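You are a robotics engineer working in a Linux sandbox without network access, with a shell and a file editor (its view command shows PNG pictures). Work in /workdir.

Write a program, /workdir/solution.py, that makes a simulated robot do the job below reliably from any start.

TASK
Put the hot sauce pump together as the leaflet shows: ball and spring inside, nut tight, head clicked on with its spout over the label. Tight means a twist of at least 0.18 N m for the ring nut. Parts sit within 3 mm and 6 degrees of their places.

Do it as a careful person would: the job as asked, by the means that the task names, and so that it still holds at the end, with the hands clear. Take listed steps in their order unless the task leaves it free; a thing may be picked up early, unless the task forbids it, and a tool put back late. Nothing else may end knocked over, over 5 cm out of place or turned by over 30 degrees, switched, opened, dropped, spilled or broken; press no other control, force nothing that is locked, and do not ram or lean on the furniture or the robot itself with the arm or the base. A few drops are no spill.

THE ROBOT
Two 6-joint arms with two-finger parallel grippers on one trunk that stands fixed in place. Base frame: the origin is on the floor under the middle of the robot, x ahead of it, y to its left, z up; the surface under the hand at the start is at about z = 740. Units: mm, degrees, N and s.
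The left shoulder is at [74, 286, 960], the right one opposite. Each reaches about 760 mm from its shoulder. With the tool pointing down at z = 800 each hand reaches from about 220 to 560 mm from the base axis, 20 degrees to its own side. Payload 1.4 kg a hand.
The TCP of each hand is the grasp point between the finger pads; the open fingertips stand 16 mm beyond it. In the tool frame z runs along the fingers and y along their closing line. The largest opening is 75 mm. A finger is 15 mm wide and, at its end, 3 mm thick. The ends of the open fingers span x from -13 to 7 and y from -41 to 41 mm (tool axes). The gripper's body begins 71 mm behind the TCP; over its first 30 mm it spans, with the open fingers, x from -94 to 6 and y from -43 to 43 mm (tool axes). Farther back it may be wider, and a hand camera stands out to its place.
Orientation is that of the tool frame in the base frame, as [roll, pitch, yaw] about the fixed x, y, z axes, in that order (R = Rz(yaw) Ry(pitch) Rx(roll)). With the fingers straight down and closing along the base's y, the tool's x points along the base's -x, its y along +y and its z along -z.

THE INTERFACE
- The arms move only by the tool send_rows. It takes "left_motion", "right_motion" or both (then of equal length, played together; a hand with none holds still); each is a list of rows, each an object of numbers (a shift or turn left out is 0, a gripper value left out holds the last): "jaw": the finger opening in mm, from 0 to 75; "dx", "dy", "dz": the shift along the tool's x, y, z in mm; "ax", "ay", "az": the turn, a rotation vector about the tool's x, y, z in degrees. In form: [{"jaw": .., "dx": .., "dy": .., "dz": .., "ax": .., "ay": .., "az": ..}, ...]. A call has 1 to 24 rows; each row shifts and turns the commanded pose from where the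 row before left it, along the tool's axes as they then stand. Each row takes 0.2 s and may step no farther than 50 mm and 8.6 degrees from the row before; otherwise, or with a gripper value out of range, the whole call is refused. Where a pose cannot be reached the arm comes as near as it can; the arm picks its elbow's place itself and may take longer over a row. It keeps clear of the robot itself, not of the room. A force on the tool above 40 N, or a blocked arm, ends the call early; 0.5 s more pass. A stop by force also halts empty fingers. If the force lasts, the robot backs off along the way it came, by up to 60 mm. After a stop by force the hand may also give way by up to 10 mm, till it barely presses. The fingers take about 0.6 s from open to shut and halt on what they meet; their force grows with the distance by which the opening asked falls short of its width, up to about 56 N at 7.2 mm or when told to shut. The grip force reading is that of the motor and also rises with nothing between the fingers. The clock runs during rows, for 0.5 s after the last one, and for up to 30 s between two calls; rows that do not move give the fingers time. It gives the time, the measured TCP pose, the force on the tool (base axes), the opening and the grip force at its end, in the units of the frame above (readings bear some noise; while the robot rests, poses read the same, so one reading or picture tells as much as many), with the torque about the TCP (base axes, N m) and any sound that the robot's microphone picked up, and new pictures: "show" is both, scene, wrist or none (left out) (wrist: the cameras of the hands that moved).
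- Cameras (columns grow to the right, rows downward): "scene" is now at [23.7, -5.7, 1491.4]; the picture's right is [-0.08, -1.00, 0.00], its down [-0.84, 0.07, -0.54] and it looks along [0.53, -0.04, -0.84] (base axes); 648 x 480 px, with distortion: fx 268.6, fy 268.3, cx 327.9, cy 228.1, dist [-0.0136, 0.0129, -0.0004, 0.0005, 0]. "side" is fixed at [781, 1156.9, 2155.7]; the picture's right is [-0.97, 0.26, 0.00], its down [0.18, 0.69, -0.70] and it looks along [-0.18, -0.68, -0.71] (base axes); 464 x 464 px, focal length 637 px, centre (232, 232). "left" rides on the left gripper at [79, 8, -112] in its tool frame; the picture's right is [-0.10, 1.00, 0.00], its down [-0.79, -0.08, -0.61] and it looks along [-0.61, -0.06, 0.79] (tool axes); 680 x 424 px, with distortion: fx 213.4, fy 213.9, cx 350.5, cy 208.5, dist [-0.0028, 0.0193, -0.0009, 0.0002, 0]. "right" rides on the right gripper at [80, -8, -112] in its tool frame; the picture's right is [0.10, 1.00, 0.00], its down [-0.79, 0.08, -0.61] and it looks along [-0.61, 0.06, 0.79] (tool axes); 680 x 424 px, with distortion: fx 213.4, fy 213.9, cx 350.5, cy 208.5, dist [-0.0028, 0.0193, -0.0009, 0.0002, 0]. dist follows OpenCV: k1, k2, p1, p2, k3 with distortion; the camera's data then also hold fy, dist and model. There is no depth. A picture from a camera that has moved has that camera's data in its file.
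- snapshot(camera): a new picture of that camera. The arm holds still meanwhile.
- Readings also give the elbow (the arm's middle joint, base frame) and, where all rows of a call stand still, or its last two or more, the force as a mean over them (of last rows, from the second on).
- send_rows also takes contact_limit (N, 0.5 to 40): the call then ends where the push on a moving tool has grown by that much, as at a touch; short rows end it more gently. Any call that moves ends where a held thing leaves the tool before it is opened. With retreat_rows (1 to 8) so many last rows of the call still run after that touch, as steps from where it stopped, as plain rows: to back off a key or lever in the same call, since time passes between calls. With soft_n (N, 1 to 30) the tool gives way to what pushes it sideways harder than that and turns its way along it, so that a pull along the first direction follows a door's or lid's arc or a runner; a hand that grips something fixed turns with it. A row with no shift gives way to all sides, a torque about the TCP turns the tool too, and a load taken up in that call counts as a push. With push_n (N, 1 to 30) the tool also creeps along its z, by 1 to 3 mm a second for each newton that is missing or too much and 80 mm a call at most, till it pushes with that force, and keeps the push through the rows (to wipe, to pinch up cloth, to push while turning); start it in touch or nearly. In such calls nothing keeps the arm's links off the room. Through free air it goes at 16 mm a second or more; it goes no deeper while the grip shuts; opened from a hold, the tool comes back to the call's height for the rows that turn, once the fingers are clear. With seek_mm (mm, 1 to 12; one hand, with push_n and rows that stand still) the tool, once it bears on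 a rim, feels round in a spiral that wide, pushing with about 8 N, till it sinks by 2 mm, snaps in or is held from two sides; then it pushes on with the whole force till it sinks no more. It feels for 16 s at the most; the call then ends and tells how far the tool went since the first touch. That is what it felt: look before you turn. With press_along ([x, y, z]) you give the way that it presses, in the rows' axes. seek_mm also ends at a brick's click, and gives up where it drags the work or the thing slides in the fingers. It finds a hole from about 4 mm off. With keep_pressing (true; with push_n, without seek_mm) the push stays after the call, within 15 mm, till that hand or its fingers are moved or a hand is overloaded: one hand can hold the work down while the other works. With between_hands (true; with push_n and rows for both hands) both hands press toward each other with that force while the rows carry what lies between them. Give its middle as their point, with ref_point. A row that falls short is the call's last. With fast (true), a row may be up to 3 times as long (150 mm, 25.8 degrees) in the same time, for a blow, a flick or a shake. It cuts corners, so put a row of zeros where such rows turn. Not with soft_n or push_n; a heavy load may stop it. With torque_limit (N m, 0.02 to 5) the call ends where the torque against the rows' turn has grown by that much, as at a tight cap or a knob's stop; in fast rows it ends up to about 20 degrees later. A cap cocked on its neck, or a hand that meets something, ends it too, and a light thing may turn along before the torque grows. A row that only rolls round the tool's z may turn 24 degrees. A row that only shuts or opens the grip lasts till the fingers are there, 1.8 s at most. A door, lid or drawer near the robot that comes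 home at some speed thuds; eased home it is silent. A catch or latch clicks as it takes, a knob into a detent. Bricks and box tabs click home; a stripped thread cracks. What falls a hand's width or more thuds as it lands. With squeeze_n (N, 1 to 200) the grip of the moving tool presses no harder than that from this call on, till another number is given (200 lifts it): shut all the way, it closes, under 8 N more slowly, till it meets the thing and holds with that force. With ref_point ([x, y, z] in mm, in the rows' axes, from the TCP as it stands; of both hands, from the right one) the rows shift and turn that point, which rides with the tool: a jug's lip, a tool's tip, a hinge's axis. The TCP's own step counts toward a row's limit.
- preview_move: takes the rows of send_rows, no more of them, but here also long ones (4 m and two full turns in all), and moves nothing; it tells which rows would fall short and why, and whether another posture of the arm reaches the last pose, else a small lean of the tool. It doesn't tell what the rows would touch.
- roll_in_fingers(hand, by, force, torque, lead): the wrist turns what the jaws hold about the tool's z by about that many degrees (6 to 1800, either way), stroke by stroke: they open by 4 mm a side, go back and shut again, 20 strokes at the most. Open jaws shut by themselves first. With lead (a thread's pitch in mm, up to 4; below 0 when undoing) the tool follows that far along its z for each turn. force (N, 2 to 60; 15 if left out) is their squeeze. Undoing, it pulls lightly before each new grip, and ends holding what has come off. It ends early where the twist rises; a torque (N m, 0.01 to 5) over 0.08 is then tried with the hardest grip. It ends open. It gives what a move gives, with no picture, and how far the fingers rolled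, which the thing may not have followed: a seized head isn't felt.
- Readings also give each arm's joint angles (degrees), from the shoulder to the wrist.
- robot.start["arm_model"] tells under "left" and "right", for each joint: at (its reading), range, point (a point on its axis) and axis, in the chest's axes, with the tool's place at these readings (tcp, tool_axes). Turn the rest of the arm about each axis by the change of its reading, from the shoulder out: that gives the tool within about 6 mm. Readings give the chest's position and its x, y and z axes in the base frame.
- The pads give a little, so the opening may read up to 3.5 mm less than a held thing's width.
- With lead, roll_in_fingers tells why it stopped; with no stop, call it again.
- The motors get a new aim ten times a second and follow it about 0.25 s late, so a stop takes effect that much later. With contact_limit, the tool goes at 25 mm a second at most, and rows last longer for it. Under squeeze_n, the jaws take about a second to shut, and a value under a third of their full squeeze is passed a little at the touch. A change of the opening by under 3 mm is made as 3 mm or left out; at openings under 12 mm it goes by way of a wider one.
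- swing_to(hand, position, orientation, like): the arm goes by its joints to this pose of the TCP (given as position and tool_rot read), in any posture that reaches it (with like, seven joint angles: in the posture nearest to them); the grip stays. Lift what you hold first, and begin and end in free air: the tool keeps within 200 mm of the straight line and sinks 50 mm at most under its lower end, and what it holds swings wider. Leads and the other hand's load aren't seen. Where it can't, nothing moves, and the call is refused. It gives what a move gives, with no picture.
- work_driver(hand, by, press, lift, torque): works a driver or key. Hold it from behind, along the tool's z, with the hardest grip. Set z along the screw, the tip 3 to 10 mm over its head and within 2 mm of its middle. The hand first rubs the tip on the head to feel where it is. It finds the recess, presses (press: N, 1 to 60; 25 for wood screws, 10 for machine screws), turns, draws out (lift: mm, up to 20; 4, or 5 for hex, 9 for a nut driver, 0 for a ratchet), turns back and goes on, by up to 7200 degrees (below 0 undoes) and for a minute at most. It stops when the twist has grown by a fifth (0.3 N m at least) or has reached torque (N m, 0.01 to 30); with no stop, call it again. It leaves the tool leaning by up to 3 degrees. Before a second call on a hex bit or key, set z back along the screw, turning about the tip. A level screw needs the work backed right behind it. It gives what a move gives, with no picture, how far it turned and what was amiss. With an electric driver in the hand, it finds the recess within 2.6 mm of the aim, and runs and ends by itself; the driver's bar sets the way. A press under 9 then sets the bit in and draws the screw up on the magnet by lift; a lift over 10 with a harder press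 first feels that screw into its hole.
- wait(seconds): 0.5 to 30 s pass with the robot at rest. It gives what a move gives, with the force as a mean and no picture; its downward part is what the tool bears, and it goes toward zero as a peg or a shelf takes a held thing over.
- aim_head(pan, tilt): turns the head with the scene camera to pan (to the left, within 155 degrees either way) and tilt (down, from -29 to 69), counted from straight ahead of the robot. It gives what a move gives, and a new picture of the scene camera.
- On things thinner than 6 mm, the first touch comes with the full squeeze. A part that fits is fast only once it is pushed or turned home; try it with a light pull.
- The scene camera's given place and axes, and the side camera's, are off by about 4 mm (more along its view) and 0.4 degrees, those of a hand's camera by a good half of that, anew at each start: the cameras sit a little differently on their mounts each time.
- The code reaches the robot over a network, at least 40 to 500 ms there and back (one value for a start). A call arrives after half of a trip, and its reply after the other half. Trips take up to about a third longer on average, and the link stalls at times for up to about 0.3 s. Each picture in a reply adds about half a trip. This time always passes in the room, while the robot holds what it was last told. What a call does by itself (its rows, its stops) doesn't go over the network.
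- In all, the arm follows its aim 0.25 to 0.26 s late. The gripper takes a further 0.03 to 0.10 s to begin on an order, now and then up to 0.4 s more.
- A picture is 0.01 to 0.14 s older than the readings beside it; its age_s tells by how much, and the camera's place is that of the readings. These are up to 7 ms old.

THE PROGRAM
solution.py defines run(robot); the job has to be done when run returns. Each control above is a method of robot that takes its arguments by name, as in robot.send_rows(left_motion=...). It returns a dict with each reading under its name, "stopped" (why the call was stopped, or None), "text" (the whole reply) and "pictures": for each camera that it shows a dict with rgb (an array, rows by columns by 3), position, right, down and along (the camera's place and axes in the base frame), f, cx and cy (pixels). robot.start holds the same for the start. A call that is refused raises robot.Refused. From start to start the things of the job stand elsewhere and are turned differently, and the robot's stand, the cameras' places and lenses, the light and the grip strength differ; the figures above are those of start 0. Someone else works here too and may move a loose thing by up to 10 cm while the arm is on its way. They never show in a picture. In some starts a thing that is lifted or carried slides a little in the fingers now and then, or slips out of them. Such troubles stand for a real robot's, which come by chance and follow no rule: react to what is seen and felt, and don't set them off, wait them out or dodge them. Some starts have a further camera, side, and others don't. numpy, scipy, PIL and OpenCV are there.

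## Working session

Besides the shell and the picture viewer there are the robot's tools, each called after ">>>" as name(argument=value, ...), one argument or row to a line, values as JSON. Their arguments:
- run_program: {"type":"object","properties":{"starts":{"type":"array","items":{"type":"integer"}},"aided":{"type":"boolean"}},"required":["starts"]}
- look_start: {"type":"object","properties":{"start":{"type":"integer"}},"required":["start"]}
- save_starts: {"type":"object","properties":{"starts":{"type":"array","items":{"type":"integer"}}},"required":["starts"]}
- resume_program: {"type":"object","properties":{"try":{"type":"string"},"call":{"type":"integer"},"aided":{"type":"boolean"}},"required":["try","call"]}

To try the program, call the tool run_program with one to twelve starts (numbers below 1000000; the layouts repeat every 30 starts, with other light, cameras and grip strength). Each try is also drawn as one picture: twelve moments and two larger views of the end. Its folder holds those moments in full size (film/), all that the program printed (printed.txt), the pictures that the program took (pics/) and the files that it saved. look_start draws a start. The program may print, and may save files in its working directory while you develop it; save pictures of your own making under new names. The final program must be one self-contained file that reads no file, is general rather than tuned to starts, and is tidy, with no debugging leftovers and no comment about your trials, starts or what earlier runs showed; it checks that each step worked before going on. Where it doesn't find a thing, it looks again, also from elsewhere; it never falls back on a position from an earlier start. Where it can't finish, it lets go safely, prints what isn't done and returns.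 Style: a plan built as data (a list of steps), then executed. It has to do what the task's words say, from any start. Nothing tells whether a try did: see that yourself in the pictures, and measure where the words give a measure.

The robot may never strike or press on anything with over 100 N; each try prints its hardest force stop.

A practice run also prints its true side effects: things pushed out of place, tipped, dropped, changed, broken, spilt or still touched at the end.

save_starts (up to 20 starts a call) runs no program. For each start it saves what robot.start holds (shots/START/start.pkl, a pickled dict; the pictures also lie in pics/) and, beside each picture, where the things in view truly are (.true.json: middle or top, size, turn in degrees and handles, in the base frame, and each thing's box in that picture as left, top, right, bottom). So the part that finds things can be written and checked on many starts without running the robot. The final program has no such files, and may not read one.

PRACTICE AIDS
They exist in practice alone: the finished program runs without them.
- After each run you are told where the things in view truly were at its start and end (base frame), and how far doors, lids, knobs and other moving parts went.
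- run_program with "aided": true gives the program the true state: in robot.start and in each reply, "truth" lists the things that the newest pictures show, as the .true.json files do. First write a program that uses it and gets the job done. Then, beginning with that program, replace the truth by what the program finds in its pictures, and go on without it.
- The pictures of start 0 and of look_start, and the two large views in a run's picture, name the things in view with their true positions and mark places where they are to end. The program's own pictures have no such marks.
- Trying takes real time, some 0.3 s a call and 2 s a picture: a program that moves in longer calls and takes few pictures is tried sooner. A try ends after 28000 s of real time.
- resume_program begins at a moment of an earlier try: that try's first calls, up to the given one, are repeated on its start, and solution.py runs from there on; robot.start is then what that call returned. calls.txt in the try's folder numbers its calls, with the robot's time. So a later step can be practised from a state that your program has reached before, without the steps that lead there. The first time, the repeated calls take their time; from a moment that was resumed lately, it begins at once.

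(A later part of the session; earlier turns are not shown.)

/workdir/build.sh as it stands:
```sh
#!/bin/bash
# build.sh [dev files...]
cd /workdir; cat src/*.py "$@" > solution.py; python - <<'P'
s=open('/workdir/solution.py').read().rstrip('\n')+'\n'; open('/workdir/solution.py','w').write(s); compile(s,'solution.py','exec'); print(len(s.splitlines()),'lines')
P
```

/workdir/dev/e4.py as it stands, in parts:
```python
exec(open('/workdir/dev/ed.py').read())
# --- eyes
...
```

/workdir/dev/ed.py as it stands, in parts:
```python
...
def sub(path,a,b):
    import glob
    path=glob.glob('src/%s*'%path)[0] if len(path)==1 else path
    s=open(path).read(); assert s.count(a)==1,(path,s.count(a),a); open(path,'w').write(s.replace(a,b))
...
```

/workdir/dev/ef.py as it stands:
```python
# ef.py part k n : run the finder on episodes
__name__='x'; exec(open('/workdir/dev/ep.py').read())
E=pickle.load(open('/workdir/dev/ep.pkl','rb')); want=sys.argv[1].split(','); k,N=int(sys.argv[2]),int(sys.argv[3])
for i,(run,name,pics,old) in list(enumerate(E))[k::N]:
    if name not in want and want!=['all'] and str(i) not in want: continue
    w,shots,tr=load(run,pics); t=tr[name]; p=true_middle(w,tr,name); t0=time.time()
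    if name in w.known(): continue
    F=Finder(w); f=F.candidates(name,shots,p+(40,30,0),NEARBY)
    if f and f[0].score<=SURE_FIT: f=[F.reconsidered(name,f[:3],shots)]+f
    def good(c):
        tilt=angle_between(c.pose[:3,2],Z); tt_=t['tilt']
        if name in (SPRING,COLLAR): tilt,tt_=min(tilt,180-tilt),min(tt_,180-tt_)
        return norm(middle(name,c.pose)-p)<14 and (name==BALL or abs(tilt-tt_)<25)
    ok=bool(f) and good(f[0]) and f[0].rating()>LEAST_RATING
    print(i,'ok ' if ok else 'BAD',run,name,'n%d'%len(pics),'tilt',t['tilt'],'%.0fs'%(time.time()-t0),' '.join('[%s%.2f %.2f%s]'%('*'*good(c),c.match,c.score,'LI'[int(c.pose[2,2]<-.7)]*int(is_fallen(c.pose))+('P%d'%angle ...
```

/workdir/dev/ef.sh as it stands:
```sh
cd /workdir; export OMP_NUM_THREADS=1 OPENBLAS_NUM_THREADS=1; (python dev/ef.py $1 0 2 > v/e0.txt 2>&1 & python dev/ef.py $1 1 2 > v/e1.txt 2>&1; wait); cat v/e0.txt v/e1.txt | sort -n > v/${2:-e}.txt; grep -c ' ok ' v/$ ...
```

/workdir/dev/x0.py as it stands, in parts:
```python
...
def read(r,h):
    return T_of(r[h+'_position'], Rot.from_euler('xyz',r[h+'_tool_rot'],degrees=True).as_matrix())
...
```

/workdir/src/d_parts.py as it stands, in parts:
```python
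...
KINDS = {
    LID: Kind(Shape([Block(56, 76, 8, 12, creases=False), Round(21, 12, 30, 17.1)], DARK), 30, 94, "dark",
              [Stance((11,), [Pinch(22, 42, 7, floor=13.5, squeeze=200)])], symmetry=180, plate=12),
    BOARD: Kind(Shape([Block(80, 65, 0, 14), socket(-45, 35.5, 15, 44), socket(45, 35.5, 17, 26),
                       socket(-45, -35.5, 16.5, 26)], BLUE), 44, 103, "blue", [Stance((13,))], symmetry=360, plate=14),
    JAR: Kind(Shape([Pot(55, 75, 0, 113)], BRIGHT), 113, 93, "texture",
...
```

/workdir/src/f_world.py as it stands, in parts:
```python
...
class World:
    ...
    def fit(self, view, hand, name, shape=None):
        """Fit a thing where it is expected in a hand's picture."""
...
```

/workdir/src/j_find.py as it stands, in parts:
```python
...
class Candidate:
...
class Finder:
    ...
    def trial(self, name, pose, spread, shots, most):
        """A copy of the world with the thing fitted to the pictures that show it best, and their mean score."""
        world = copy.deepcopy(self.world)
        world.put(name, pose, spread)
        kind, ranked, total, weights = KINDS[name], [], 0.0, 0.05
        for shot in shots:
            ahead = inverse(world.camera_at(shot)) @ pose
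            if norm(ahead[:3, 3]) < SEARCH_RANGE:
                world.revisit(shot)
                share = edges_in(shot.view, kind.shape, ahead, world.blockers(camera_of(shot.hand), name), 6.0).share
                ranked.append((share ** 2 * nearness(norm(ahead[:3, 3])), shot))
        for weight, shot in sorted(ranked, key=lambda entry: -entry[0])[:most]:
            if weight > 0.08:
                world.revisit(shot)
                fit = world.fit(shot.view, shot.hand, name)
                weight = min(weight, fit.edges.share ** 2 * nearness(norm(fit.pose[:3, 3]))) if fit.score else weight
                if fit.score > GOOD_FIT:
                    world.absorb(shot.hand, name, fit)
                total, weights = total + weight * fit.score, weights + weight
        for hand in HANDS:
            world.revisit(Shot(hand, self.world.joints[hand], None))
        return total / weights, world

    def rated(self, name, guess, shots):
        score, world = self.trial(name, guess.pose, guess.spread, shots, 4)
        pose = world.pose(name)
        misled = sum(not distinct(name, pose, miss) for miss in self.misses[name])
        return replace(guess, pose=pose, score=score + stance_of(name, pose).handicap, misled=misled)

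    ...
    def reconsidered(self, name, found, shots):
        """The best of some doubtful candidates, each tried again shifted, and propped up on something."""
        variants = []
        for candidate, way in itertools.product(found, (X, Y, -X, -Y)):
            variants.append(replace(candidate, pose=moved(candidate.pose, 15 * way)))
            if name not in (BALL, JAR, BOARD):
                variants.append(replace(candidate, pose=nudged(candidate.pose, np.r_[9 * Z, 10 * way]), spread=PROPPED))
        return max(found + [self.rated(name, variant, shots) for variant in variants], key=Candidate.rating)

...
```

```bash
cd /workdir && cat src/e_view.py src/f_world.py
```

```text
# --------------------------------------------------------------------------- fitting shapes to pictures

EDGE_NOISE = 0.45       # px
OUTLINE_BIAS = 0.25     # px by which blur may swell or shrink a whole outline
WIRY_BIAS = 2.0         # the same for an outline of texture
FARFETCHED = 6.0        # standard deviations from the expected pose beyond which a fit is not believed


def sampled(image, pixels):
    """The image's values at any array of pixel places."""
    places = np.asarray(pixels, np.float32).reshape(-1, 2)
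    rows = np.zeros((len(places) // 512 + 1, 512, 2), np.float32)
    rows.reshape(-1, 2)[:len(places)] = places
    values = cv2.remap(image, rows, None, cv2.INTER_LINEAR).reshape((-1,) + image.shape[2:])
    return values[:len(places)].reshape(np.shape(pixels)[:-1] + image.shape[2:])


def step_up(value, threshold, softness):
    return np.clip(0.5 + (value - threshold) / (2 * softness), 0, 1)


def disc(size):
    return cv2.getStructuringElement(cv2.MORPH_ELLIPSE, (size, size))


class View:
    """One picture of a hand's camera. Points are given in the camera's frame."""

    def __init__(self, picture):
        self.focal = np.array([picture["f"], picture.get("fy", picture["f"])], float)
        self.centre = np.array([picture["cx"], picture["cy"]], float)
        self.lens = np.array(picture.get("dist", np.zeros(5)), float)
        self.colour = cv2.GaussianBlur(picture["rgb"].astype(np.float32), (0, 0), 0.7)
        self.slope = np.dstack([cv2.Sobel(self.colour, -1, *order, ksize=1) / 2 for order in ((1, 0), (0, 1))])
        self.busy = np.sqrt(2 * (self.slope ** 2).mean(2))
        self.knee = max(2.2, 2.5 * float(np.median(self.busy)))
        self.free = np.ones(self.busy.shape, np.uint8)

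    def texture(self, contrast):
        """Near 1 in and between edges of this contrast that lie close together, near 0 on smooth or blue surfaces."""
        not_blue = cv2.dilate(step_up(self.colour[..., 0] / (self.colour[..., 2] + 1), 0.78, 0.08), np.ones((3, 3)))
        edgy = not_blue * self.busy ** 2 / (self.busy ** 2 + (contrast * self.knee) ** 2)
        closed = cv2.morphologyEx(edgy, cv2.MORPH_CLOSE, disc(7))
        return cv2.GaussianBlur(closed, (0, 0), 0.8)

    @cached_property
    def wiry(self):
        return self.texture(2.5)

    def pixels(self, points):
        p = points[..., :2] / np.maximum(points[..., 2:], 1.0)
        x, y = p[..., :1], p[..., 1:]
        k1, k2, p1, p2, k3 = self.lens
        r = np.minimum(x * x + y * y, 5.0)
        skew = np.concatenate([2 * p1 * x * y + p2 * (r + 2 * x * x), p1 * (r + 2 * y * y) + 2 * p2 * x * y], -1)
        return (p * (1 + r * (k1 + r * (k2 + r * k3))) + skew) * self.focal + self.centre

    def cover(self, hulls):
        """Leave out the parts of the picture that show these convex pieces."""
        for hull in hulls:
            cv2.fillConvexPoly(self.free, cv2.convexHull(np.round(self.pixels(hull)).astype(np.int32)), 0)
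        self.free = cv2.erode(self.free, np.ones((5, 5), np.uint8))

    def shows(self, points):
        pixels = np.round(self.pixels(points)).astype(int)
        inside = (points[..., 2] > 20) & (pixels >= 4).all(-1) & (pixels < np.array(self.free.shape[::-1]) - 4).all(-1)
        inside &= np.linalg.norm(points[..., :2], axis=-1) < 2 * points[..., 2]
        pixels[~inside] = 0
        return inside & (self.free[pixels[..., 1], pixels[..., 0]] > 0)

    def strength(self, pixels, normals, outline, tint):
        """How much of an edge lies across each normal, at each of the places given for it (edge, place, 2)."""
        if tint is WIRY:
            inner, outer = (sampled(self.wiry, pixels + beyond * normals) for beyond in (0.3, 2.3))
            return 8 * self.knee * np.maximum(inner - outer, 0)
        dx, dy = sampled(self.slope[..., :3], pixels), sampled(self.slope[..., 3:], pixels)
        nx, ny = normals[..., :1], normals[..., 1:]
        across, along = dx * nx + dy * ny, dy * nx - dx * ny
        value = np.sqrt((across ** 2).mean(-1)) - 0.7 * np.sqrt((along ** 2).mean(-1))
        return np.where(outline & (across @ np.array(tint, np.float32) > 0), 0, np.maximum(value, 0))


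@dataclass
class Edges:
    """A shape's edge points that a view should show."""
    points: np.ndarray
    pixels: np.ndarray
    normals: np.ndarray
    outline: np.ndarray
    share: float


def edges_in(view, shape, pose, blockers=(), spacing=2.5):
    eye = inverse(pose)[:3, 3]
    points, tangents, outward, outline = shape.edges(eye, max(1.0, spacing * norm(eye) / view.focal[0]))
    facing = shape.depth(eye, points + 0.15 * outward + 0.3 * unit(eye - points)) < 0.05
    points, tangents, outward, outline = points[facing], tangents[facing], outward[facing], outline[facing]
    outline = outline > (shape.depth(eye, eye + 3 * (points + 0.7 * outward - eye)) > 0.05)
    if shape.tint is WIRY:
        points, tangents, outward, outline = points[outline], tangents[outline], outward[outline], outline[outline]
    ahead = carry(pose, points)
    seen = view.shows(ahead)
    for other, back in blockers:
        if seen.any():
            seen[seen] = other.depth(back[:3, 3], carry(back, ahead[seen])) < 0.8
    pixels = view.pixels(ahead[seen])
    normals = unit(view.pixels(carry(pose, points[seen] + 0.1 * tangents[seen])) - pixels)[:, ::-1] * (-1, 1)
    side = ((view.pixels(carry(pose, points[seen] + 0.1 * outward[seen])) - pixels) * normals).sum(1)
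    return Edges(points[seen], pixels, normals * np.sign(side)[:, None], outline[seen], seen.sum() / max(len(seen), 1))


def nearest_edges(view, edges, tint, reach):
    """For each edge point the offset along its normal to the likeliest edge in the picture, and its weight."""
    offsets = np.arange(-math.ceil(2.5 * reach) - 1, math.ceil(2.5 * reach) + 2.0)
    places = edges.pixels[:, None] + offsets[:, None] * edges.normals[:, None]
    value = view.strength(places, edges.normals[:, None], edges.outline[:, None], tint)
    inner = value[:, 1:-1]
    weight = ((inner >= value[:, :-2]) & (inner > value[:, 2:])) * inner ** 2 / (inner ** 2 + view.knee ** 2)
    i, j = np.arange(len(value)), (weight * np.exp(-0.5 * (offsets[1:-1] / reach) ** 2)).argmax(1)
    a, b, c = value[i, j], value[i, j + 1], value[i, j + 2]
    return offsets[j + 1] + np.clip(0.5 * (a - c) / np.minimum(a - 2 * b + c, -1e-6), -0.5, 0.5), weight[i, j]


def pixel_rates(view, edges, pose):
    """How far each edge point moves along its normal as the pose is nudged."""
    ahead = carry(pose, edges.points)
    lateral = edges.normals * view.focal / ahead[:, 2:]
    rates = np.c_[lateral, -(lateral * ahead[:, :2]).sum(1) / ahead[:, 2]]
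    return np.c_[rates, np.radians(np.cross(ahead - pose[:3, 3], rates))]


@dataclass
class Fit:
    """A shape fitted to a view. For a step s from the expected pose, its misfit is s.weight.s - 2 pull.s."""
    pose: np.ndarray
    score: float = 0.0
    weight: np.ndarray = None
    pull: np.ndarray = None
    edges: Edges = None
    surprise: float = 0.0       # standard deviations from the expected pose


def fit_from(view, shape, pose, expected, spread, blockers, reaches):
    prior = np.zeros((7, 7))
    prior[:6, :6], prior[6, 6] = np.linalg.inv(spread), (WIRY_BIAS if shape.tint is WIRY else OUTLINE_BIAS) ** -2
    bias = 0.0
    for reach in reaches:
        edges = edges_in(view, shape, pose, blockers)
        if len(edges.points) < 6:
            return Fit(pose)
        offsets, strength = nearest_edges(view, edges, shape.tint, reach)
        rates, step = np.c_[pixel_rates(view, edges, pose), edges.outline], np.r_[np.zeros(6), bias]
        so_far = np.r_[gap(pose, expected), 0.0]
        for _ in range(3):
            weights = strength / (1 + ((rates @ step - offsets) / (0.6 * reach)) ** 2) / EDGE_NOISE ** 2
            weight, pull = rates.T @ (rates * weights[:, None]), rates.T @ (weights * offsets)
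            step = np.linalg.solve(weight + prior, pull - prior @ so_far)
        pose, bias = nudged(pose, step[:6]), step[6]
    surprise = math.sqrt(gap(pose, expected) @ prior[:6, :6] @ gap(pose, expected))
    if surprise > FARFETCHED:
        return Fit(expected, edges=edges)
    score = float(np.mean(strength * np.exp(-0.5 * ((rates @ step - offsets) / (0.9 if shape.tint is WIRY else 0.6)) ** 2)))
    pull = pull + weight @ so_far
    through_bias = weight[:6, 6] / (weight[6, 6] + prior[6, 6])
    weight, pull = weight[:6, :6] - np.outer(through_bias, weight[6, :6]), pull[:6] - through_bias * pull[6]
    return Fit(pose, score, weight, pull, edges, surprise)


def likely_shifts(view, shape, pose, spread, blockers):
    """The likeliest nudges of the pose, within its spread, that slide the shape's image onto edges."""
    edges = edges_in(view, shape, pose, blockers, 4.0)
    if len(edges.points) < 5:
        return []
    middle = carry(pose, edges.points).mean(0)
    rates = pixel_rates(view, Edges(np.tile(edges.points.mean(0), (2, 1)), None, np.eye(2), None, 1), pose)
    scatter = rates @ spread @ rates.T + 0.3 * np.eye(2)
    reach = np.minimum(3.2 * np.sqrt(np.diag(scatter)), 45.0)
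    if reach.max() < 3.5:
        return [np.zeros(6)]
    stride = 1.0 if reach.max() < 15 or middle[2] > 12 * np.ptp(edges.points, axis=0).max() else 1.5
    grid = np.stack(np.meshgrid(*[stride * np.arange(-int(r / stride), int(r / stride) + 1) for r in reach]), -1)
    pick = slice(None, None, len(edges.points) // 90 + 1)
    value = view.strength(edges.pixels[pick, None, None] + grid, edges.normals[pick, None, None],
                          edges.outline[pick, None, None], shape.tint)
    value = cv2.GaussianBlur((value / (value + 1.5 * view.knee)).mean(0), (0, 0), 0.9)
    value *= np.exp(-0.02 * np.einsum("...i,ij,...j", grid, np.linalg.inv(scatter), grid))
    peaks = np.argwhere(value == ndimage.maximum_filter(value, 5))
    peaks = sorted(map(tuple, peaks), key=lambda p: -value[p])[:3]
    return [spread @ rates.T @ np.linalg.solve(scatter, grid[p]) for p in peaks if value[p] >= 0.6 * value[peaks[0]]]


def fit_shape(view, shape, expected, spread, blockers=()):
    """The best fit of a shape whose pose is expected with this covariance."""
    edges = edges_in(view, shape, expected, blockers, 6.0)
    if len(edges.points) < 4:
        return Fit(expected)
    rates = pixel_rates(view, edges, expected)
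    doubt = math.sqrt(np.einsum("ij,jk,ik->i", rates, spread, rates).max())
    widest = min(doubt, 0.08 * np.ptp(edges.pixels, axis=0).max())
    reaches = [r for r in (6, 4, 3, 2) if r < 1.5 * widest] + [1.4, 1, 1]
    fits = [fit_from(view, shape, nudged(expected, step), expected, spread, blockers, reaches)
            for step in likely_shifts(view, shape, expected, spread, blockers)]
    return max(fits + [Fit(expected, edges=edges)], key=lambda fit: fit.score)


# --------------------------------------------------------------------------- what is known, as a Kalman filter
# Its state holds each arm's joint errors (lasting offsets, and play that changes with every move),
# each camera's seat on its hand, and each thing's pose on what carries it.

JOINT_OFFSET = np.array([1.0, 1.0, 1.0, 2.2, 2.2, 2.2])
JOINT_PLAY = np.array([0.18, 0.08, 0.08, 0.1, 0.1, 0.12])
CAMERA_SEAT = (2.2, 2.2, 2.2, 0.3, 0.3, 0.3)
ON_TABLE = (8.0, 8.0, 0.15, 0.1, 0.1, 4.0)
PROPPED = (8.0, 8.0, 6.0, 7.0, 7.0, 4.0)
JOSTLED = np.array([5.0, 5.0, 0.05, 0.05, 0.05, 3.0])
SLID = np.array([2.0, 0.4, 3.0, 1.0, 6.0, 4.0])
GOOD_FIT = 0.36
GLIMPSE = 0.22
CLOSE_RANGE = 220.0     # within this the ball shows a plain outline too


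def camera_of(hand):
    return hand + " camera"


@dataclass
class Node:
    slot: slice
    parent: str = None
    pose: np.ndarray = None


class World:
    def __init__(self):
        names = [camera_of(hand) for hand in HANDS] + list(KINDS)
        self.nodes = {hand: Node(slice(12 * i, 12 * i + 12)) for i, hand in enumerate(HANDS)}
        self.nodes.update({name: Node(slice(24 + 6 * i, 30 + 6 * i)) for i, name in enumerate(names)})
        self.cov = np.diag(np.r_[JOINT_OFFSET, JOINT_PLAY, JOINT_OFFSET, JOINT_PLAY, np.ones(6 * len(names))] ** 2)
        self.joints = {}
        self.error = {hand: np.zeros(12) for hand in HANDS}

    def known(self):
        return [name for name in KINDS if self.root(name) in HANDS or self.nodes[self.root(name)].pose is not None]

    def standing(self):
        return [name for name in self.known() if self.root(name) not in HANDS]

    def held_by(self, hand):
        return next((name for name in self.known() if self.nodes[name].parent == hand), None)

    def root(self, name):
        parent = self.nodes[name].parent
        return name if parent is None else self.root(parent)

    def posture(self, hand):
        return self.joints[hand] + self.error[hand][:6] + self.error[hand][6:]

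    def pose(self, name):
        if name is None:
            return np.eye(4)
        if name in HANDS:
            return tool_pose(name, self.posture(name))
        return self.pose(self.nodes[name].parent) @ self.nodes[name].pose

    def put(self, name, pose, spread, parent=None):
        """Set a pose anew, given in the base frame, with spreads along and about its parent's axes."""
        node = self.nodes[name]
        node.parent, node.pose = parent, inverse(self.pose(parent)) @ pose
        self.cov[node.slot, :] = self.cov[:, node.slot] = 0
        self.loosen(name, spread)

    def loosen(self, name, spread):
        slot = self.nodes[name].slot
        self.cov[slot, slot] += np.diag(np.square(spread)) if np.ndim(spread) == 1 else spread

    def slacken(self, name, size=1.0):
        """Allow for an arm having bent, or for a thing having slid in the fingers or been jostled where it stands."""
        node = self.nodes[name]
        if name in HANDS:
            self.loosen(name, size * np.r_[np.zeros(6), 2.5 * JOINT_PLAY])
        elif node.parent in HANDS:
            about_tcp = np.eye(6)
            about_tcp[:3, 3:] = np.radians(np.cross(np.eye(3), node.pose[:3, 3] - 8 * Z)).T
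            self.loosen(name, about_tcp @ np.diag(np.square(size * SLID)) @ about_tcp.T)
        else:
            self.loosen(name, size * JOSTLED)

    def forget(self, name):
        self.nodes[name].parent = self.nodes[name].pose = None

    def adopt(self, other):
        self.nodes, self.cov, self.error = other.nodes, other.cov, other.error

    def arm_moved(self, hand, joints, shaken=False, drift=0.008):
        travel = np.abs(joints - self.joints.get(hand, joints))
        kept = np.r_[np.ones(6), np.exp(-(travel + 2.0 * shaken) / 0.4)]
        slot = self.nodes[hand].slot
        self.joints[hand] = joints
        self.error[hand] *= kept
        self.cov[slot, :] *= kept[:, None]
        self.cov[:, slot] *= kept
        play = np.sqrt(JOINT_PLAY ** 2 * (1 - kept[6:] ** 2) + 0.02 ** 2)
        self.loosen(hand, np.r_[np.full(6, drift * math.sqrt(travel.sum())), play])

    def revisit(self, shot):
        """Take the arm to stand as it stood for an earlier picture."""
        self.arm_moved(shot.hand, shot.joints, drift=0.0)
        self.slacken(shot.hand, 0.7)

    def camera_at(self, shot):
        return tool_pose(shot.hand, shot.joints + self.error[shot.hand][:6]) @ self.nodes[camera_of(shot.hand)].pose

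    def motion(self, name, point):
        """How a point that rides on a node shifts and turns with each element of the state."""
        rates = np.zeros((6, len(self.cov)))
        while name is not None:
            node = self.nodes[name]
            if name in HANDS:
                for i, (place, axes) in enumerate(joint_frames(name, self.posture(name))):
                    axis = joint_sign(name, i) * axes[:, JOINT_AXIS[i]]
                    column = np.r_[np.radians(np.cross(axis, point - place)), axis]
                    rates[:, node.slot.start + i] = rates[:, node.slot.start + 6 + i] = column
            else:
                axes, lever = self.pose(node.parent)[:3, :3], point - self.pose(name)[:3, 3]
                rates[:, node.slot] = np.block([[axes, np.radians(np.cross(axes.T, lever)).T], [0 * axes, axes]])
            name = node.parent
        return rates

    def seen_from(self, name, observer):
        """A node's pose in another's frame, and how that is nudged by each element of the state."""
        pose, base = self.pose(name), self.pose(observer)
        rates = self.motion(name, pose[:3, 3]) - self.motion(observer, pose[:3, 3])
        return inverse(base) @ pose, np.kron(np.eye(2), base[:3, :3].T) @ rates

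    def blockers(self, camera, name):
        """The other things that may stand in the line of sight to this one."""
        eye = self.pose(camera)
        target = carry(inverse(eye) @ self.pose(name), Z * KINDS[name].height / 2)
        found = []
        for other in self.known():
            pose = inverse(eye) @ self.pose(other)
            middle = carry(pose, Z * KINDS[other].height / 2)
            nearest = target * np.clip(middle @ target / (target @ target), 0, 1)
            sizes = [math.hypot(KINDS[n].radius, KINDS[n].height / 2) for n in (name, other)]
            if other != name and norm(middle - nearest) < sum(sizes):
                found.append((KINDS[other].shape, inverse(pose)))
        return found

    def fit(self, view, hand, name, shape=None):
        """Fit a thing where it is expected in a hand's picture."""
        expected, rates = self.seen_from(name, camera_of(hand))
        blockers = [] if shape else self.blockers(camera_of(hand), name)
        spread = rates @ self.cov @ rates.T + self.doubt(name, expected)
        shapes = [shape or KINDS[name].shape]
        if name == BALL and norm(expected[:3, 3]) < CLOSE_RANGE:
            shapes.append(Shape(shapes[0].solids))
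        return max((fit_shape(view, each, expected, spread, blockers) for each in shapes), key=lambda fit: fit.score)

    def absorb(self, hand, name, fit):
        """Take in a fit that was made just now."""
        expected, rates = self.seen_from(name, camera_of(hand))
        spread = rates @ self.cov @ rates.T + self.doubt(name, expected)
        gain = self.cov @ rates.T @ np.linalg.inv(np.eye(6) + fit.weight @ spread)
        change = gain @ fit.pull
        self.cov -= gain @ fit.weight @ rates @ self.cov
        self.cov = (self.cov + self.cov.T) / 2
        for key, node in self.nodes.items():
            if key in HANDS:
                self.error[key] += change[node.slot]
            elif node.pose is not None:
                node.pose = nudged(node.pose, change[node.slot])

    def doubt(self, name, pose):
        """Covariance of the errors that remain in a fit however many edges it has. They grow with the range,
        and are greater for a small thing half hidden by the fingers."""
        distance, ray = norm(pose[:3, 3]), unit(pose[:3, 3])
        across, along, turned = max(distance, 120) / 900, distance / (25 if name == BALL else 80 if name == HEAD else 350), 0.15
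        if self.nodes[name].parent in HANDS and name not in BULKY:
            across, along, turned = (0.8, 7.0, 3.0) if KINDS[name].shape.tint is WIRY else (0.3, 3.0, 1.5)
        doubt = np.diag(np.repeat([across, turned], 3) ** 2)
        doubt[:3, :3] += np.outer(ray, ray) * along ** 2
        return doubt
```

```bash
cd /workdir && grep -v ' ok ' v/e.txt | cut -c1-170; echo; grep 'P[0-9]' v/e.txt | grep ' ok ' | cut -c1-170; cat dev/ep.py | head -60
```

```text
0 BAD 026:31 nut n5 tilt 0 5s [0.49 0.91L] [0.49 0.48L] [0.48 0.37L] [0.34 0.33I]
1 BAD 026:31 nut n9 tilt 0 13s [0.42 0.38LP103] [0.43 0.21L] [0.29 0.22I] [0.42 0.19L]
51 BAD 031:82 head n5 tilt 0 3s [0.64 0.80] [0.48 0.44] [0.63 0.38I] [0.48 0.23I]
54 BAD 031:86 nut n5 tilt 0 9s [0.40 0.30L] [0.40 0.28L] [0.35 0.22I] [0.38 0.21L]
55 BAD 031:86 nut n9 tilt 0 18s [0.25 0.24I] [0.25 0.24I] [0.25 0.22I] [0.45 0.14L]
56 BAD 032:82 head n5 tilt 0 3s [0.64 0.79] [0.48 0.44] [0.63 0.37I] [0.49 0.23I]
57 BAD 032:82 head n5 tilt 177 4s [0.58 0.81I] [0.45 0.81I] [0.41 0.48I] [0.39 0.46]
77 BAD 033:77 nut n9 tilt 164 11s [0.44 0.61IP149] [*0.49 0.41I] [0.49 0.34] [0.44 0.29I]
145 BAD 033:87 ball n5 tilt 0 0s [0.61 0.49] [0.61 0.46] [0.59 0.00]
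146 BAD 033:87 ball n5 tilt 0 0s 

14 ok  026:37 lid n9 tilt 4 13s [*0.54 0.55P3] [*0.54 0.43] [0.50 0.29] [0.43 0.19]
71 ok  033:77 lid n5 tilt 10 10s [*0.69 0.64P10] [0.69 0.33] [0.50 0.23] [0.56 0.19]
72 ok  033:77 lid n9 tilt 10 12s [*0.68 0.65P9] [*0.68 0.26] [0.54 0.22] [0.53 0.21]
88 ok  033:77 spring n5 tilt 10 3s [*0.43 0.75P11] [0.43 0.49] [0.48 0.45L] [0.48 0.45L]
89 ok  033:77 spring n9 tilt 10 4s [*0.43 0.78P10] [0.46 0.42L] [0.46 0.40L] [0.43 0.34]
90 ok  033:77 spring n5 tilt 10 3s [*0.41 0.72P10] [0.41 0.45] [0.47 0.38L] [0.43 0.39L]
91 ok  033:77 spring n9 tilt 10 4s [*0.39 0.74P10] [0.39 0.47] [0.46 0.42L] [0.46 0.42L]
# search episodes from the logs: (run, name, pics, first of its search?)
exec(open('/workdir/dev/base.py').read())
import re
def episodes(run):
    out=[]; pics=[]; last=None; stage=0
    for l in open(rundir(run)+'/out.txt'):
        m=re.match(r' +pic (\d+)',l); f=re.search(r'\] found (\w+) (.*)',l)
        if m: pics.append(int(m.group(1)))
        elif f:
            if pics[0]>1 :
                if last!=f.group(1): stage=0; pics=pics[-5:]
                stage+=1; last=f.group(1)
                if stage<=2 and len(pics)<=9: out.append((run,last,list(pics),f.group(2)))
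        elif 'shifted' not in l and 'label vote' not in l: pics=[]; last=None
        if f and pics[0]==1: pics=[1]
    return out
def truth_at(run,pics):
    tr={}
    for n in pics: tr.update({NAME.get(t['name'],t['name']):t for t in pickle.load(open('%s/w%03d.pkl'%(rundir(run),n),'rb'))[1].get('truth',[])})
    return tr
def load(run,pics):
    shots=[]
    for n in pics:
        h,rep,w,v=shot(run,n); shots.append(Shot(h,w.joints[h],v))
    return w,shots,truth_at(run,pics)
def true_middle(w,tr,name):
    """the true middle in the world's gauge"""
    ns=[n for n in w.standing() if n in tr and n!=LEAFLET and not is_fallen(w.pose(n)) and tr[n]['tilt']<3]; p=np.array(tr[name]['centre'],float)
    d=[(w.pose(n)[:3,3]-tpose(tr[n])[:3,3],1/(60+norm(tpose(tr[n])[:2,3]-p[:2]))**2) for n in ns]; d=[x for x in d if norm(x[0])<45]
    return p+(flat(sum(a*b for a,b in d)/sum(b for a,b in d)) if d else 0)
def middle(name,pose): return carry(pose,KINDS[name].height/2*Z+(-42.5*Y if name==HEAD else 0))
if __name__=='__main__' and sys.argv[0].endswith('ep.py'):
    E=[]
    for d in sorted(glob.glob('/workdir/runs/02[679]_*')+glob.glob('/workdir/runs/03*_*')):
        run='%s:%s'%(d[14:17],d.split('start')[1])
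        if os.path.exists(d+'/out.txt'):
            try: E+=[e for e in episodes(run) if e[1] in truth_at(run,e[2])]
            except Exception as x: print(run,x)
    pickle.dump(E,open('/workdir/dev/ep.pkl','wb')); import collections; print(len(E),collections.Counter(e[1] for e in E))
```

```bash
cd /workdir && cat dev/ed.py && python - <<'E'
exec(open('/workdir/dev/ed.py').read())
sub('j','''        """A copy of the world with the thing fitted to the pictures that show it best, and their mean score."""''',
'''        """The mean score of a thing in the pictures that show it best, and a copy of the world with it fitted to them.
        A single picture counts for half."""''')
sub('j','kind, ranked, total, weights = KINDS[name], [], 0.0, 0.05','kind, ranked, scores, weights = KINDS[name], [], [], []')
sub('j','''                total, weights = total + weight * fit.score, weights + weight
''','''                scores.append(fit.score)
                weights.append(weight)
''')
sub('j','return total / weights, world','return np.dot(scores, weights) / (sum(weights) + 0.05) * min(len(scores) / 2, 1), world')
sub('j','''    def rated(self, name, guess, shots):
        score, world = self.trial(name, guess.pose, guess.spread, shots, 4)''','''    def rated(self, name, guess, shots, most=4):
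        score, world = self.trial(name, guess.pose, guess.spread, shots, most)''')
sub('j','''        return max(found + [self.rated(name, variant, shots) for variant in variants], key=Candidate.rating)''',
'''        variants = sorted((self.rated(name, variant, shots) for variant in variants), key=Candidate.rating)
        return max(found + [self.rated(name, variant, shots, 12) for variant in variants[-3:]], key=Candidate.rating)''')
E
./build.sh && time bash dev/ef.sh all; grep 'P[0-9]' v/e.txt | grep ' ok ' | cut -c1-170
```

```text
import os; os.chdir('/workdir')
def sub(path,a,b):
    import glob
    path=glob.glob('src/%s*'%path)[0] if len(path)==1 else path
    s=open(path).read(); assert s.count(a)==1,(path,s.count(a),a); open(path,'w').write(s.replace(a,b))
def cut(path,a,b,new):
    import glob
    path=glob.glob('src/%s*'%path)[0] if len(path)==1 else path
    s=open(path).read(); i=s.index(a); j=s.index(b,i) if b else len(s); open(path,'w').write(s[:i]+new+s[j:])
2577 lines
166
0 BAD 026:31 nut n5 tilt 0 5s [0.49 0.48L] [0.49 0.48L] [0.48 0.37L] [0.34 0.33I]
1 BAD 026:31 nut n9 tilt 0 13s [0.42 0.32LP104] [0.43 0.21L] [0.29 0.22I] [0.42 0.19L]
42 BAD 029:54 plunger n5 tilt 95 12s [0.71 0.49L] [0.71 0.44L] [*0.76 0.32L] [0.31 0.24]
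51 BAD 031:82 head n5 tilt 0 4s [0.64 0.80] [0.48 0.44] [0.63 0.38I] [0.48 0.23I]
54 BAD 031:86 nut n5 tilt 0 11s [0.40 0.28L] [0.40 0.28L] [0.35 0.22I] [0.38 0.21L]
55 BAD 031:86 nut n9 tilt 0 21s [0.25 0.24I] [0.25 0.24I] [0.25 0.22I] [0.45 0.14L]
56 BAD 032:82 head n5 tilt 0 4s [0.64 0.79] [0.48 0.44] [0.63 0.37I] [0.49 0.23I]
57 BAD 032:82 head n5 tilt 177 5s [0.58 0.81I] [0.45 0.81I] [0.41 0.48I] [0.39 0.46]
145 BAD 033:87 ball n5 tilt 0 0s [0.61 0.23] [0.61 0.23] [0.59 0.00]
146 BAD 033:87 ball n5 tilt 0 0s 
14 ok  026:37 lid n9 tilt 4 17s [*0.54 0.57P3] [*0.54 0.43] [0.50 0.29] [0.43 0.19]
71 ok  033:77 lid n5 tilt 10 13s [*0.69 0.64P10] [0.69 0.33] [0.50 0.23] [0.56 0.19]
72 ok  033:77 lid n9 tilt 10 15s [*0.68 0.63P9] [*0.68 0.26] [0.54 0.22] [0.53 0.21]
88 ok  033:77 spring n5 tilt 10 3s [*0.43 0.75P11] [0.43 0.49] [0.48 0.45L] [0.48 0.45L]
89 ok  033:77 spring n9 tilt 10 4s [*0.43 0.77P10] [0.46 0.42L] [0.46 0.40L] [0.43 0.34]
90 ok  033:77 spring n5 tilt 10 3s [*0.41 0.73P11] [0.41 0.45] [0.47 0.38L] [0.43 0.39L]
91 ok  033:77 spring n9 tilt 10 4s [*0.39 0.73P10] [0.39 0.47] [0.46 0.42L] [0.46 0.42L]
real	5m43.008s
user	11m4.720s
sys	0m1.636s
```

```bash
cd /workdir && cat src/g_rig.py; cat dev/pd.py dev/pall.sh; cat dev/drop.py dev/d3.py
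```

```text
# --------------------------------------------------------------------------- moving the arms
# Postures are true joint angles; the motors are told them less the joint offsets known so far.
# The joints stick, so moves that must end accurately carry a fading shake that frees them.

STIFFNESS = np.array([1.4, 1.4, 1.4, 0.175, 0.175, 0.175])     # N m a degree
SHAKE = np.array([0.6, 1.5, -1.5, 1.4, 1.1, 2.2])
ROW_NAMES = ("dx", "dy", "dz", "ax", "ay", "az")
ROWS_A_CALL = 24
OPEN = 75.0


class Trouble(Exception):
    """A step did not go as it should."""


def between(a, b, share):
    return nudged(a, share * gap(b, a))


class Rig:
    def __init__(self, robot, world):
        self.robot, self.world = robot, world
        self.reply, self.aim, self.goal, self.trim = None, {}, {}, {hand: np.zeros(6) for hand in HANDS}
        self.sounds = ""
        self.take(robot.start)
        for hand in HANDS:
            self.lose_aim(hand)

    def take(self, reply, shaken=None):
        self.reply = reply
        self.sounds += reply.get("text", "").partition("heard:")[2].partition("\n")[0]
        for hand in HANDS:
            self.world.arm_moved(hand, np.delete(np.array(reply[hand + "_joint angles"], float), 2), hand == shaken)
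        return reply

    def width(self, hand):
        return self.reply[hand + "_width"]

    def target(self, hand):
        """The tool pose that the arm was last sent to."""
        return tool_pose(hand, self.goal[hand])

    def read_pose(self, hand):
        axes = Rotation.from_euler("xyz", self.reply[hand + "_tool_rot"], degrees=True).as_matrix()
        return frame(self.reply[hand + "_position"], axes)

    def lose_aim(self, hand):
        """After a move that the robot ended by itself, carry on from where the arm stands."""
        self.aim[hand] = tool_pose(hand, self.world.joints[hand])
        self.goal[hand] = self.world.posture(hand)

    def motor_angles(self, hand, postures):
        return np.clip(postures - self.world.error[hand][:6] + self.trim[hand], JOINT_LOW + 0.5, JOINT_HIGH - 0.5)

    def play(self, hand, postures, extra=0.0, jaw=None, shaken=False, **options):
        """Send one row for each posture, with extra degrees on top of each."""
        postures = np.array(postures)
        rows = []
        for pose in tool_pose(hand, self.motor_angles(hand, postures) + extra):
            step = inverse(self.aim[hand]) @ pose
            count = math.ceil(max(norm(step[:3, 3]) / 48, norm(turn_of(step)) / 8.3, 0.1))
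            for share in np.arange(count):
                part = inverse(between(np.eye(4), step, share / count)) @ between(np.eye(4), step, (share + 1) / count)
                rows.append(dict(zip(ROW_NAMES, map(float, np.r_[part[:3, 3], turn_of(part)]))))
            self.aim[hand] = pose
        self.goal[hand] = postures[-1]
        if jaw is not None:
            rows[0]["jaw"] = float(jaw)
        show = options.pop("show", "none")
        for first in range(0, len(rows), ROWS_A_CALL):
            last = first + ROWS_A_CALL >= len(rows)
            reply = self.robot.send_rows(**{hand + "_motion": rows[first:first + ROWS_A_CALL]}, **options,
                                         show=show if last else "none")
            self.take(reply, hand if shaken else None)
            if reply["stopped"]:
                self.lose_aim(hand)
                raise Trouble(f"the {hand} arm stopped: {reply['stopped']}")
        return reply

    def hold(self, hand, count=1, **options):
        """Rows that leave the aim where it is."""
        row = {"dz": 0.0} if "jaw" not in options else {"jaw": float(options.pop("jaw"))}
        return self.take(self.robot.send_rows(**{hand + "_motion": [row] * count}, **options))

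    def set_jaw(self, hand, opening, **options):
        self.hold(hand, 3, jaw=np.clip(opening, 0, OPEN), **options)

    def anchor(self, hand):
        """Tell the robot the aim outright, so that later rows start from a known pose."""
        angles = self.motor_angles(hand, self.goal[hand])
        pose = tool_pose(hand, angles)
        try:
            self.take(self.robot.swing_to(
                hand=hand, position=pose[:3, 3].tolist(), like=np.insert(angles, 2, 0.0).tolist(),
                orientation=Rotation.from_matrix(pose[:3, :3]).as_euler("xyz", degrees=True).tolist()))
            self.aim[hand] = pose
        except self.robot.Refused:
            pass

    def line_to(self, hand, pose, pace):
        """Postures along the straight line from the present goal to a tool pose."""
        start = self.target(hand)
        step = gap(pose, start)
        count = math.ceil(max(norm(step[:3]) / pace, norm(step[3:]) / (pace / 4), 0.1))
        postures = posture_for(hand, np.array([nudged(start, step * (i + 1) / count) for i in range(count)]))
        if room_in_joints(postures).min() < -2:
            raise Trouble(f"the {hand} arm cannot reach that far")
        return postures

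    def ease(self, hand, pose, pace=6.0, shake=1.0, fade=14, force=(0, 0, 0), **options):
        """Go straight to a pose, exerting the force, under a shake that then fades out."""
        postures = self.line_to(hand, pose, pace)
        postures = np.r_[postures, np.tile(postures[-1], (fade + 1, 1))]
        left = np.arange(len(postures))[::-1]
        beat = np.where((left[:, None] + np.array([1, 0, 0, 0, 1, 1])) // 2 % 2, 1, -1)
        size = SHAKE + (0, max(0.0, math.sin(math.radians(postures[-1, 1])) - 0.4), 0, 0, 0, 0)
        extra = shake * size * beat * np.minimum(left / fade, 1)[:, None] ** 0.8
        return self.play(hand, postures, extra + self.yielding(hand, postures[-1], force), shaken=True, **options)

    def feel_down(self, hand):
        """Let the robot feel for the hole under what the hand holds."""
        down = -self.world.pose(hand)[2, :3]
        self.hold(hand, 3, push_n=8, seek_mm=5, press_along=down.tolist())
        self.lose_aim(hand)
        self.anchor(hand)

    def learn_sag(self, hand):
        """After an eased move in free air: aim off by part of what the joints still fall short."""
        short = self.goal[hand] - self.world.joints[hand] - self.world.error[hand][:6]
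        step = np.clip(short, -1.5, 1.5) * (0.3 + 0.5 * short ** 2 / (short ** 2 + 0.3))
        self.trim[hand] = np.clip(self.trim[hand] + step, -2.5, 2.5)

    def yielding(self, hand, posture, force):
        """Degrees by which to aim beyond a posture so that the TCP exerts this force."""
        tcp = tool_pose(hand, posture)[:3, 3]
        torques = [joint_sign(hand, i) * axes[:, JOINT_AXIS[i]] @ np.cross(tcp - place, force) / 1000
                   for i, (place, axes) in enumerate(joint_frames(hand, posture))]
        return torques / STIFFNESS


import sys; A=sys.argv[1:]; sys.argv=['x']
exec(open('/workdir/dev/pl.py').read())
s=int(A[0]); name=A[1]
w=Dry(FakeRobot(pickle.load(open('/workdir/shots/%d/start.pkl'%s,'rb'))))
for n,t in layout(s).items(): w.world.put(n,tp(t,n),ON_TABLE); print(n,t['centre'],t['yaw'],t['tilt'],t['size'])
P=w.planner; pose=w.world.pose(name); k=KINDS[name]; pinch=k.side_pinch if is_fallen(pose) else k.pinch; G=grips_for(pinch) if name!=JAR else rim_grips()
for h in HANDS:
    T=pose@G; q=posture_for(h,T); room=room_in_joints(q); sp=hand_spheres(wide_opening(pinch)); sp[sp[:,2]>5,3]-=4
    c=P.costs(h,T,LIFT,wide_opening(pinch),P.obstacles(name)+[P.obstacle(name)])
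    ok=(room>0)&(np.abs(T[...,2,1])<.1)&(T[...,2,2]<0)
    for idx in map(tuple,np.argwhere(ok)):
        cl={n:round(float(P.clearance(h,q[idx][None],sp,[P.obstacle(n)] if n else [])[0])) for n in [None]+w.world.standing()}
        if cl[None]>-5: print(h,(HEADINGS[idx[0]],TILTS[idx[1]]) if name!=JAR else (G[idx][:2,3].round(),round(angle_between(G[idx][:3,2],-Z))),'room %.0f cost %.0f'%(room[idx],c[idx]),{n:v for n,v in cl.items() if v<cl[None] or n is None})
export OMP_NUM_THREADS=1 OPENBLAS_NUM_THREADS=1; timeout 550 python /workdir/dev/pl.py "$@" 2>&1 | sed -E 's/\.0+[0-9]?\b//g; s/  */ /g; s/ right/ R/g; s/ left/ L/g' | grep -v '\] \[\]$' | awk '/== start/{printf "\n"} {printf "%s |",$0}' | sed -E 's/ fit [a-z]+ [LR] [0-9]+ [0-9]+;//g; s/jar path/P/g; s/\.[0-9]+//g' | cut -c1-700

# practice only: open the fingers in mid-carry, to see how things land and whether they are found again
class Drop: left=None; hand=None; rng=None; lost=0
_play=Rig.play
def _p(self,hand,postures,extra=0.0,jaw=None,shaken=False,**options):
    postures=np.array(postures)
    if Drop.left is not None and hand==Drop.hand and self.world.held_by(hand):
        if Drop.left<len(postures):
            k=Drop.left; Drop.left=None; options.pop('show',None); ex=np.broadcast_to(extra,postures.shape); name=self.world.held_by(hand)
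            f=self.robot._r.send_rows; w=self.width(hand); n=min(k+3,len(postures)); first=max(0,n-20)
            if first: _play(self,hand,postures[:first],ex[:first])
            class R:
                def __getattr__(s,a): return getattr(rob,a)
                def send_rows(s,**a):
                    rows=a[hand+'_motion']; rows[max(0,len(rows)-3)]['jaw']=min(75.,w+4); return rob.send_rows(**a)
            rob=self.robot; self.robot=R()
            try: _play(self,hand,postures[first:n],ex[first:n])
            finally: self.robot=rob
            print('  DROP',name,'foot height',round(self.world.pose(name)[2,3]-TABLE),'at',self.world.pose(name)[:2,3].round())
            self.set_jaw(hand,0); raise Trouble('the held thing left the tool (injected)')
        Drop.left-=len(postures)
    return _play(self,hand,postures,extra,jaw,shaken,**options)
Rig.play=_p
_pick=Handler.pick
def _pk(self,name,move):
    Drop.left=None
    if Drop.want(name): Drop.left,Drop.hand=int(Drop.rng.integers(7,28)),move.hand
    return _pick(self,name,move)
Handler.pick=_pk
def run(robot):
    robot=begin(robot); Drop.rng=np.random.default_rng(int(abs(robot.start['left_position'][0])*10)); Drop.want=lambda n:False
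    try:
        w=Worker(robot)
        for step in PLAN[:2]: carry_out(w,step)
        for name in (LID,HEAD,NUT,PLUNGER,COLLAR,BARREL,SPRING,BALL):
            Drop.want=lambda n:n==name
            for k in range(3):
                try:
                    if name not in w.world.known(): break
                    w.relay(name,[other_hand(min(HANDS,key=lambda h:reach_to(h,w.world.pose(name)[:3,3]))),min(HANDS,key=lambda h:reach_to(h,w.world.pose(name)[:3,3]))][k%2:][:1]); print('  no drop'); continue
                except Trouble as e: pass
                try:
                    w.recover(); w.search(name)
                except Trouble: pass
                t=Dev.truth[name]; known=name in w.world.known()
                print('LANDED',tt(name),'| est',(w.world.pose(name)[:3,3].round(),round(angle_between(w.world.pose(name)[:3,2],Z))) if known else None)
                if name in (LID,HEAD,NUT) and t['tilt']>4: break
            Drop.want=lambda n:False; Drop.left=None
            if name==LID and Dev.truth[LID]['tilt']<4: carry_out(w,PLAN[2])
    except Exception: traceback.print_exc(file=sys.stdout)
```

```bash
cd /workdir && cat dev/fall.sh dev/pl.py; export S="0 1 2 3 4 5 6 7 8 9 10 11 12 13 14 15 033:87 033:88 031:77 031:79 031:81 031:82 031:83 031:86 029:54 029:50 029:89 027:48 027:46 027:55"; time bash dev/fall.sh > v/fall.txt; grep '!!' v/fall.txt | cut -c1-200; wc -l v/fall.txt
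```

```text
cd /workdir; S=${S:-"0 1 2 3 4 5 6 7 8 9 10 11 12 13 14 15 020:4 020:0"}; echo $S | tr ' ' '\n' | OMP_NUM_THREADS=1 xargs -P2 -I{} python dev/fd.py {} "$@" > v/f.txt 2>&1; sort -s -k1,1V v/f.txt | cut -c1-${W:-170}
exec(open('/workdir/dev/base.py').read())
import json,re
def layout(s):
    tr={}
    for f in glob.glob('/workdir/shots/%d/pics/*.true.json'%s):
        for t in json.load(open(f))['things']:
            if t['name'] in NAME: tr[NAME[t['name']]]=t
    return tr
class FakeRobot:
    Refused=Exception
    def __init__(s,st): s.start=st
def tp(t,n):
    if not t['tilt'] or n in (BALL,LEAFLET): return tpose(t)
    k=KINDS[n]; return frame([*t['centre'][:2],740],turn(Z*t['yaw']))@frame((0,k.height/2,k.lying[0]),turn(k.lying[1]*X))
class Dry(Worker):
    def note(s,*a):
        if a[0] in ('relay','fit','jar path'): print('   ',*[np.round(x,0) if isinstance(x,(float,np.ndarray)) else x for x in a])
    def locate(s,n): pass
    def pick(s,n,m): pass
    def set_down(s,h,n,g): s.world.put(n,g,ON_TABLE)
    def drag_jar(s,end):
        m=s.planner.best_drag(end)
        if not m.hand: raise Trouble('no drag')
        print('    drag',m.hand,round(m.cost),m.grip[:2,3].round(),round(angle_between(m.grip[:3,2],-Z)),m.goal()[:2,3].round()); s.world.put(JAR,m.goal(),ON_TABLE)
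    def fit(s,f):
        if f.part not in s.world.known(): return
        m=s.fetch(f); print('    fit',f.part,m.hand,round(m.cost),round(angle_between(m.grip[:3,2],-Z)),end=';')
        s.world.put(f.part,s.level(f.base,f.seat),SEATED,f.base)
for s in map(int,sys.argv[1:]):
    w=Dry(FakeRobot(pickle.load(open('/workdir/shots/%d/start.pkl'%s,'rb')))); t0=time.time()
    for n,t in layout(s).items(): w.world.put(n,tp(t,n),ON_TABLE)
    print('== start',s,w.world.pose(JAR)[:2,3])
    try:
        w.fetch_jar()
        for st in PLAN:
            if st.fitting: w.fit(st.fitting)
    except Trouble as e: print('TROUBLE',e)
    print(' time %.0f'%(time.time()-t0))
029:50 !!    ball [-1. -1.] -43.0 [*0.55 0.86] [0.50 0.18] [0.47 0.18] [0.45 0.14]
029:54 !! ?? plunger [  3. -22.] -0.5 [0.52 0.45L] [*0.53 0.37L] [0.53 0.25L] [0.56 0.24L] [0.28 0.27] [0.37 0.25] [0.46 0.22] [0.61 0.17] [0.30 0.23] [0.29 0.04]
58 v/fall.txt
real	6m25.226s
user	12m27.669s
sys	0m8.642s
```

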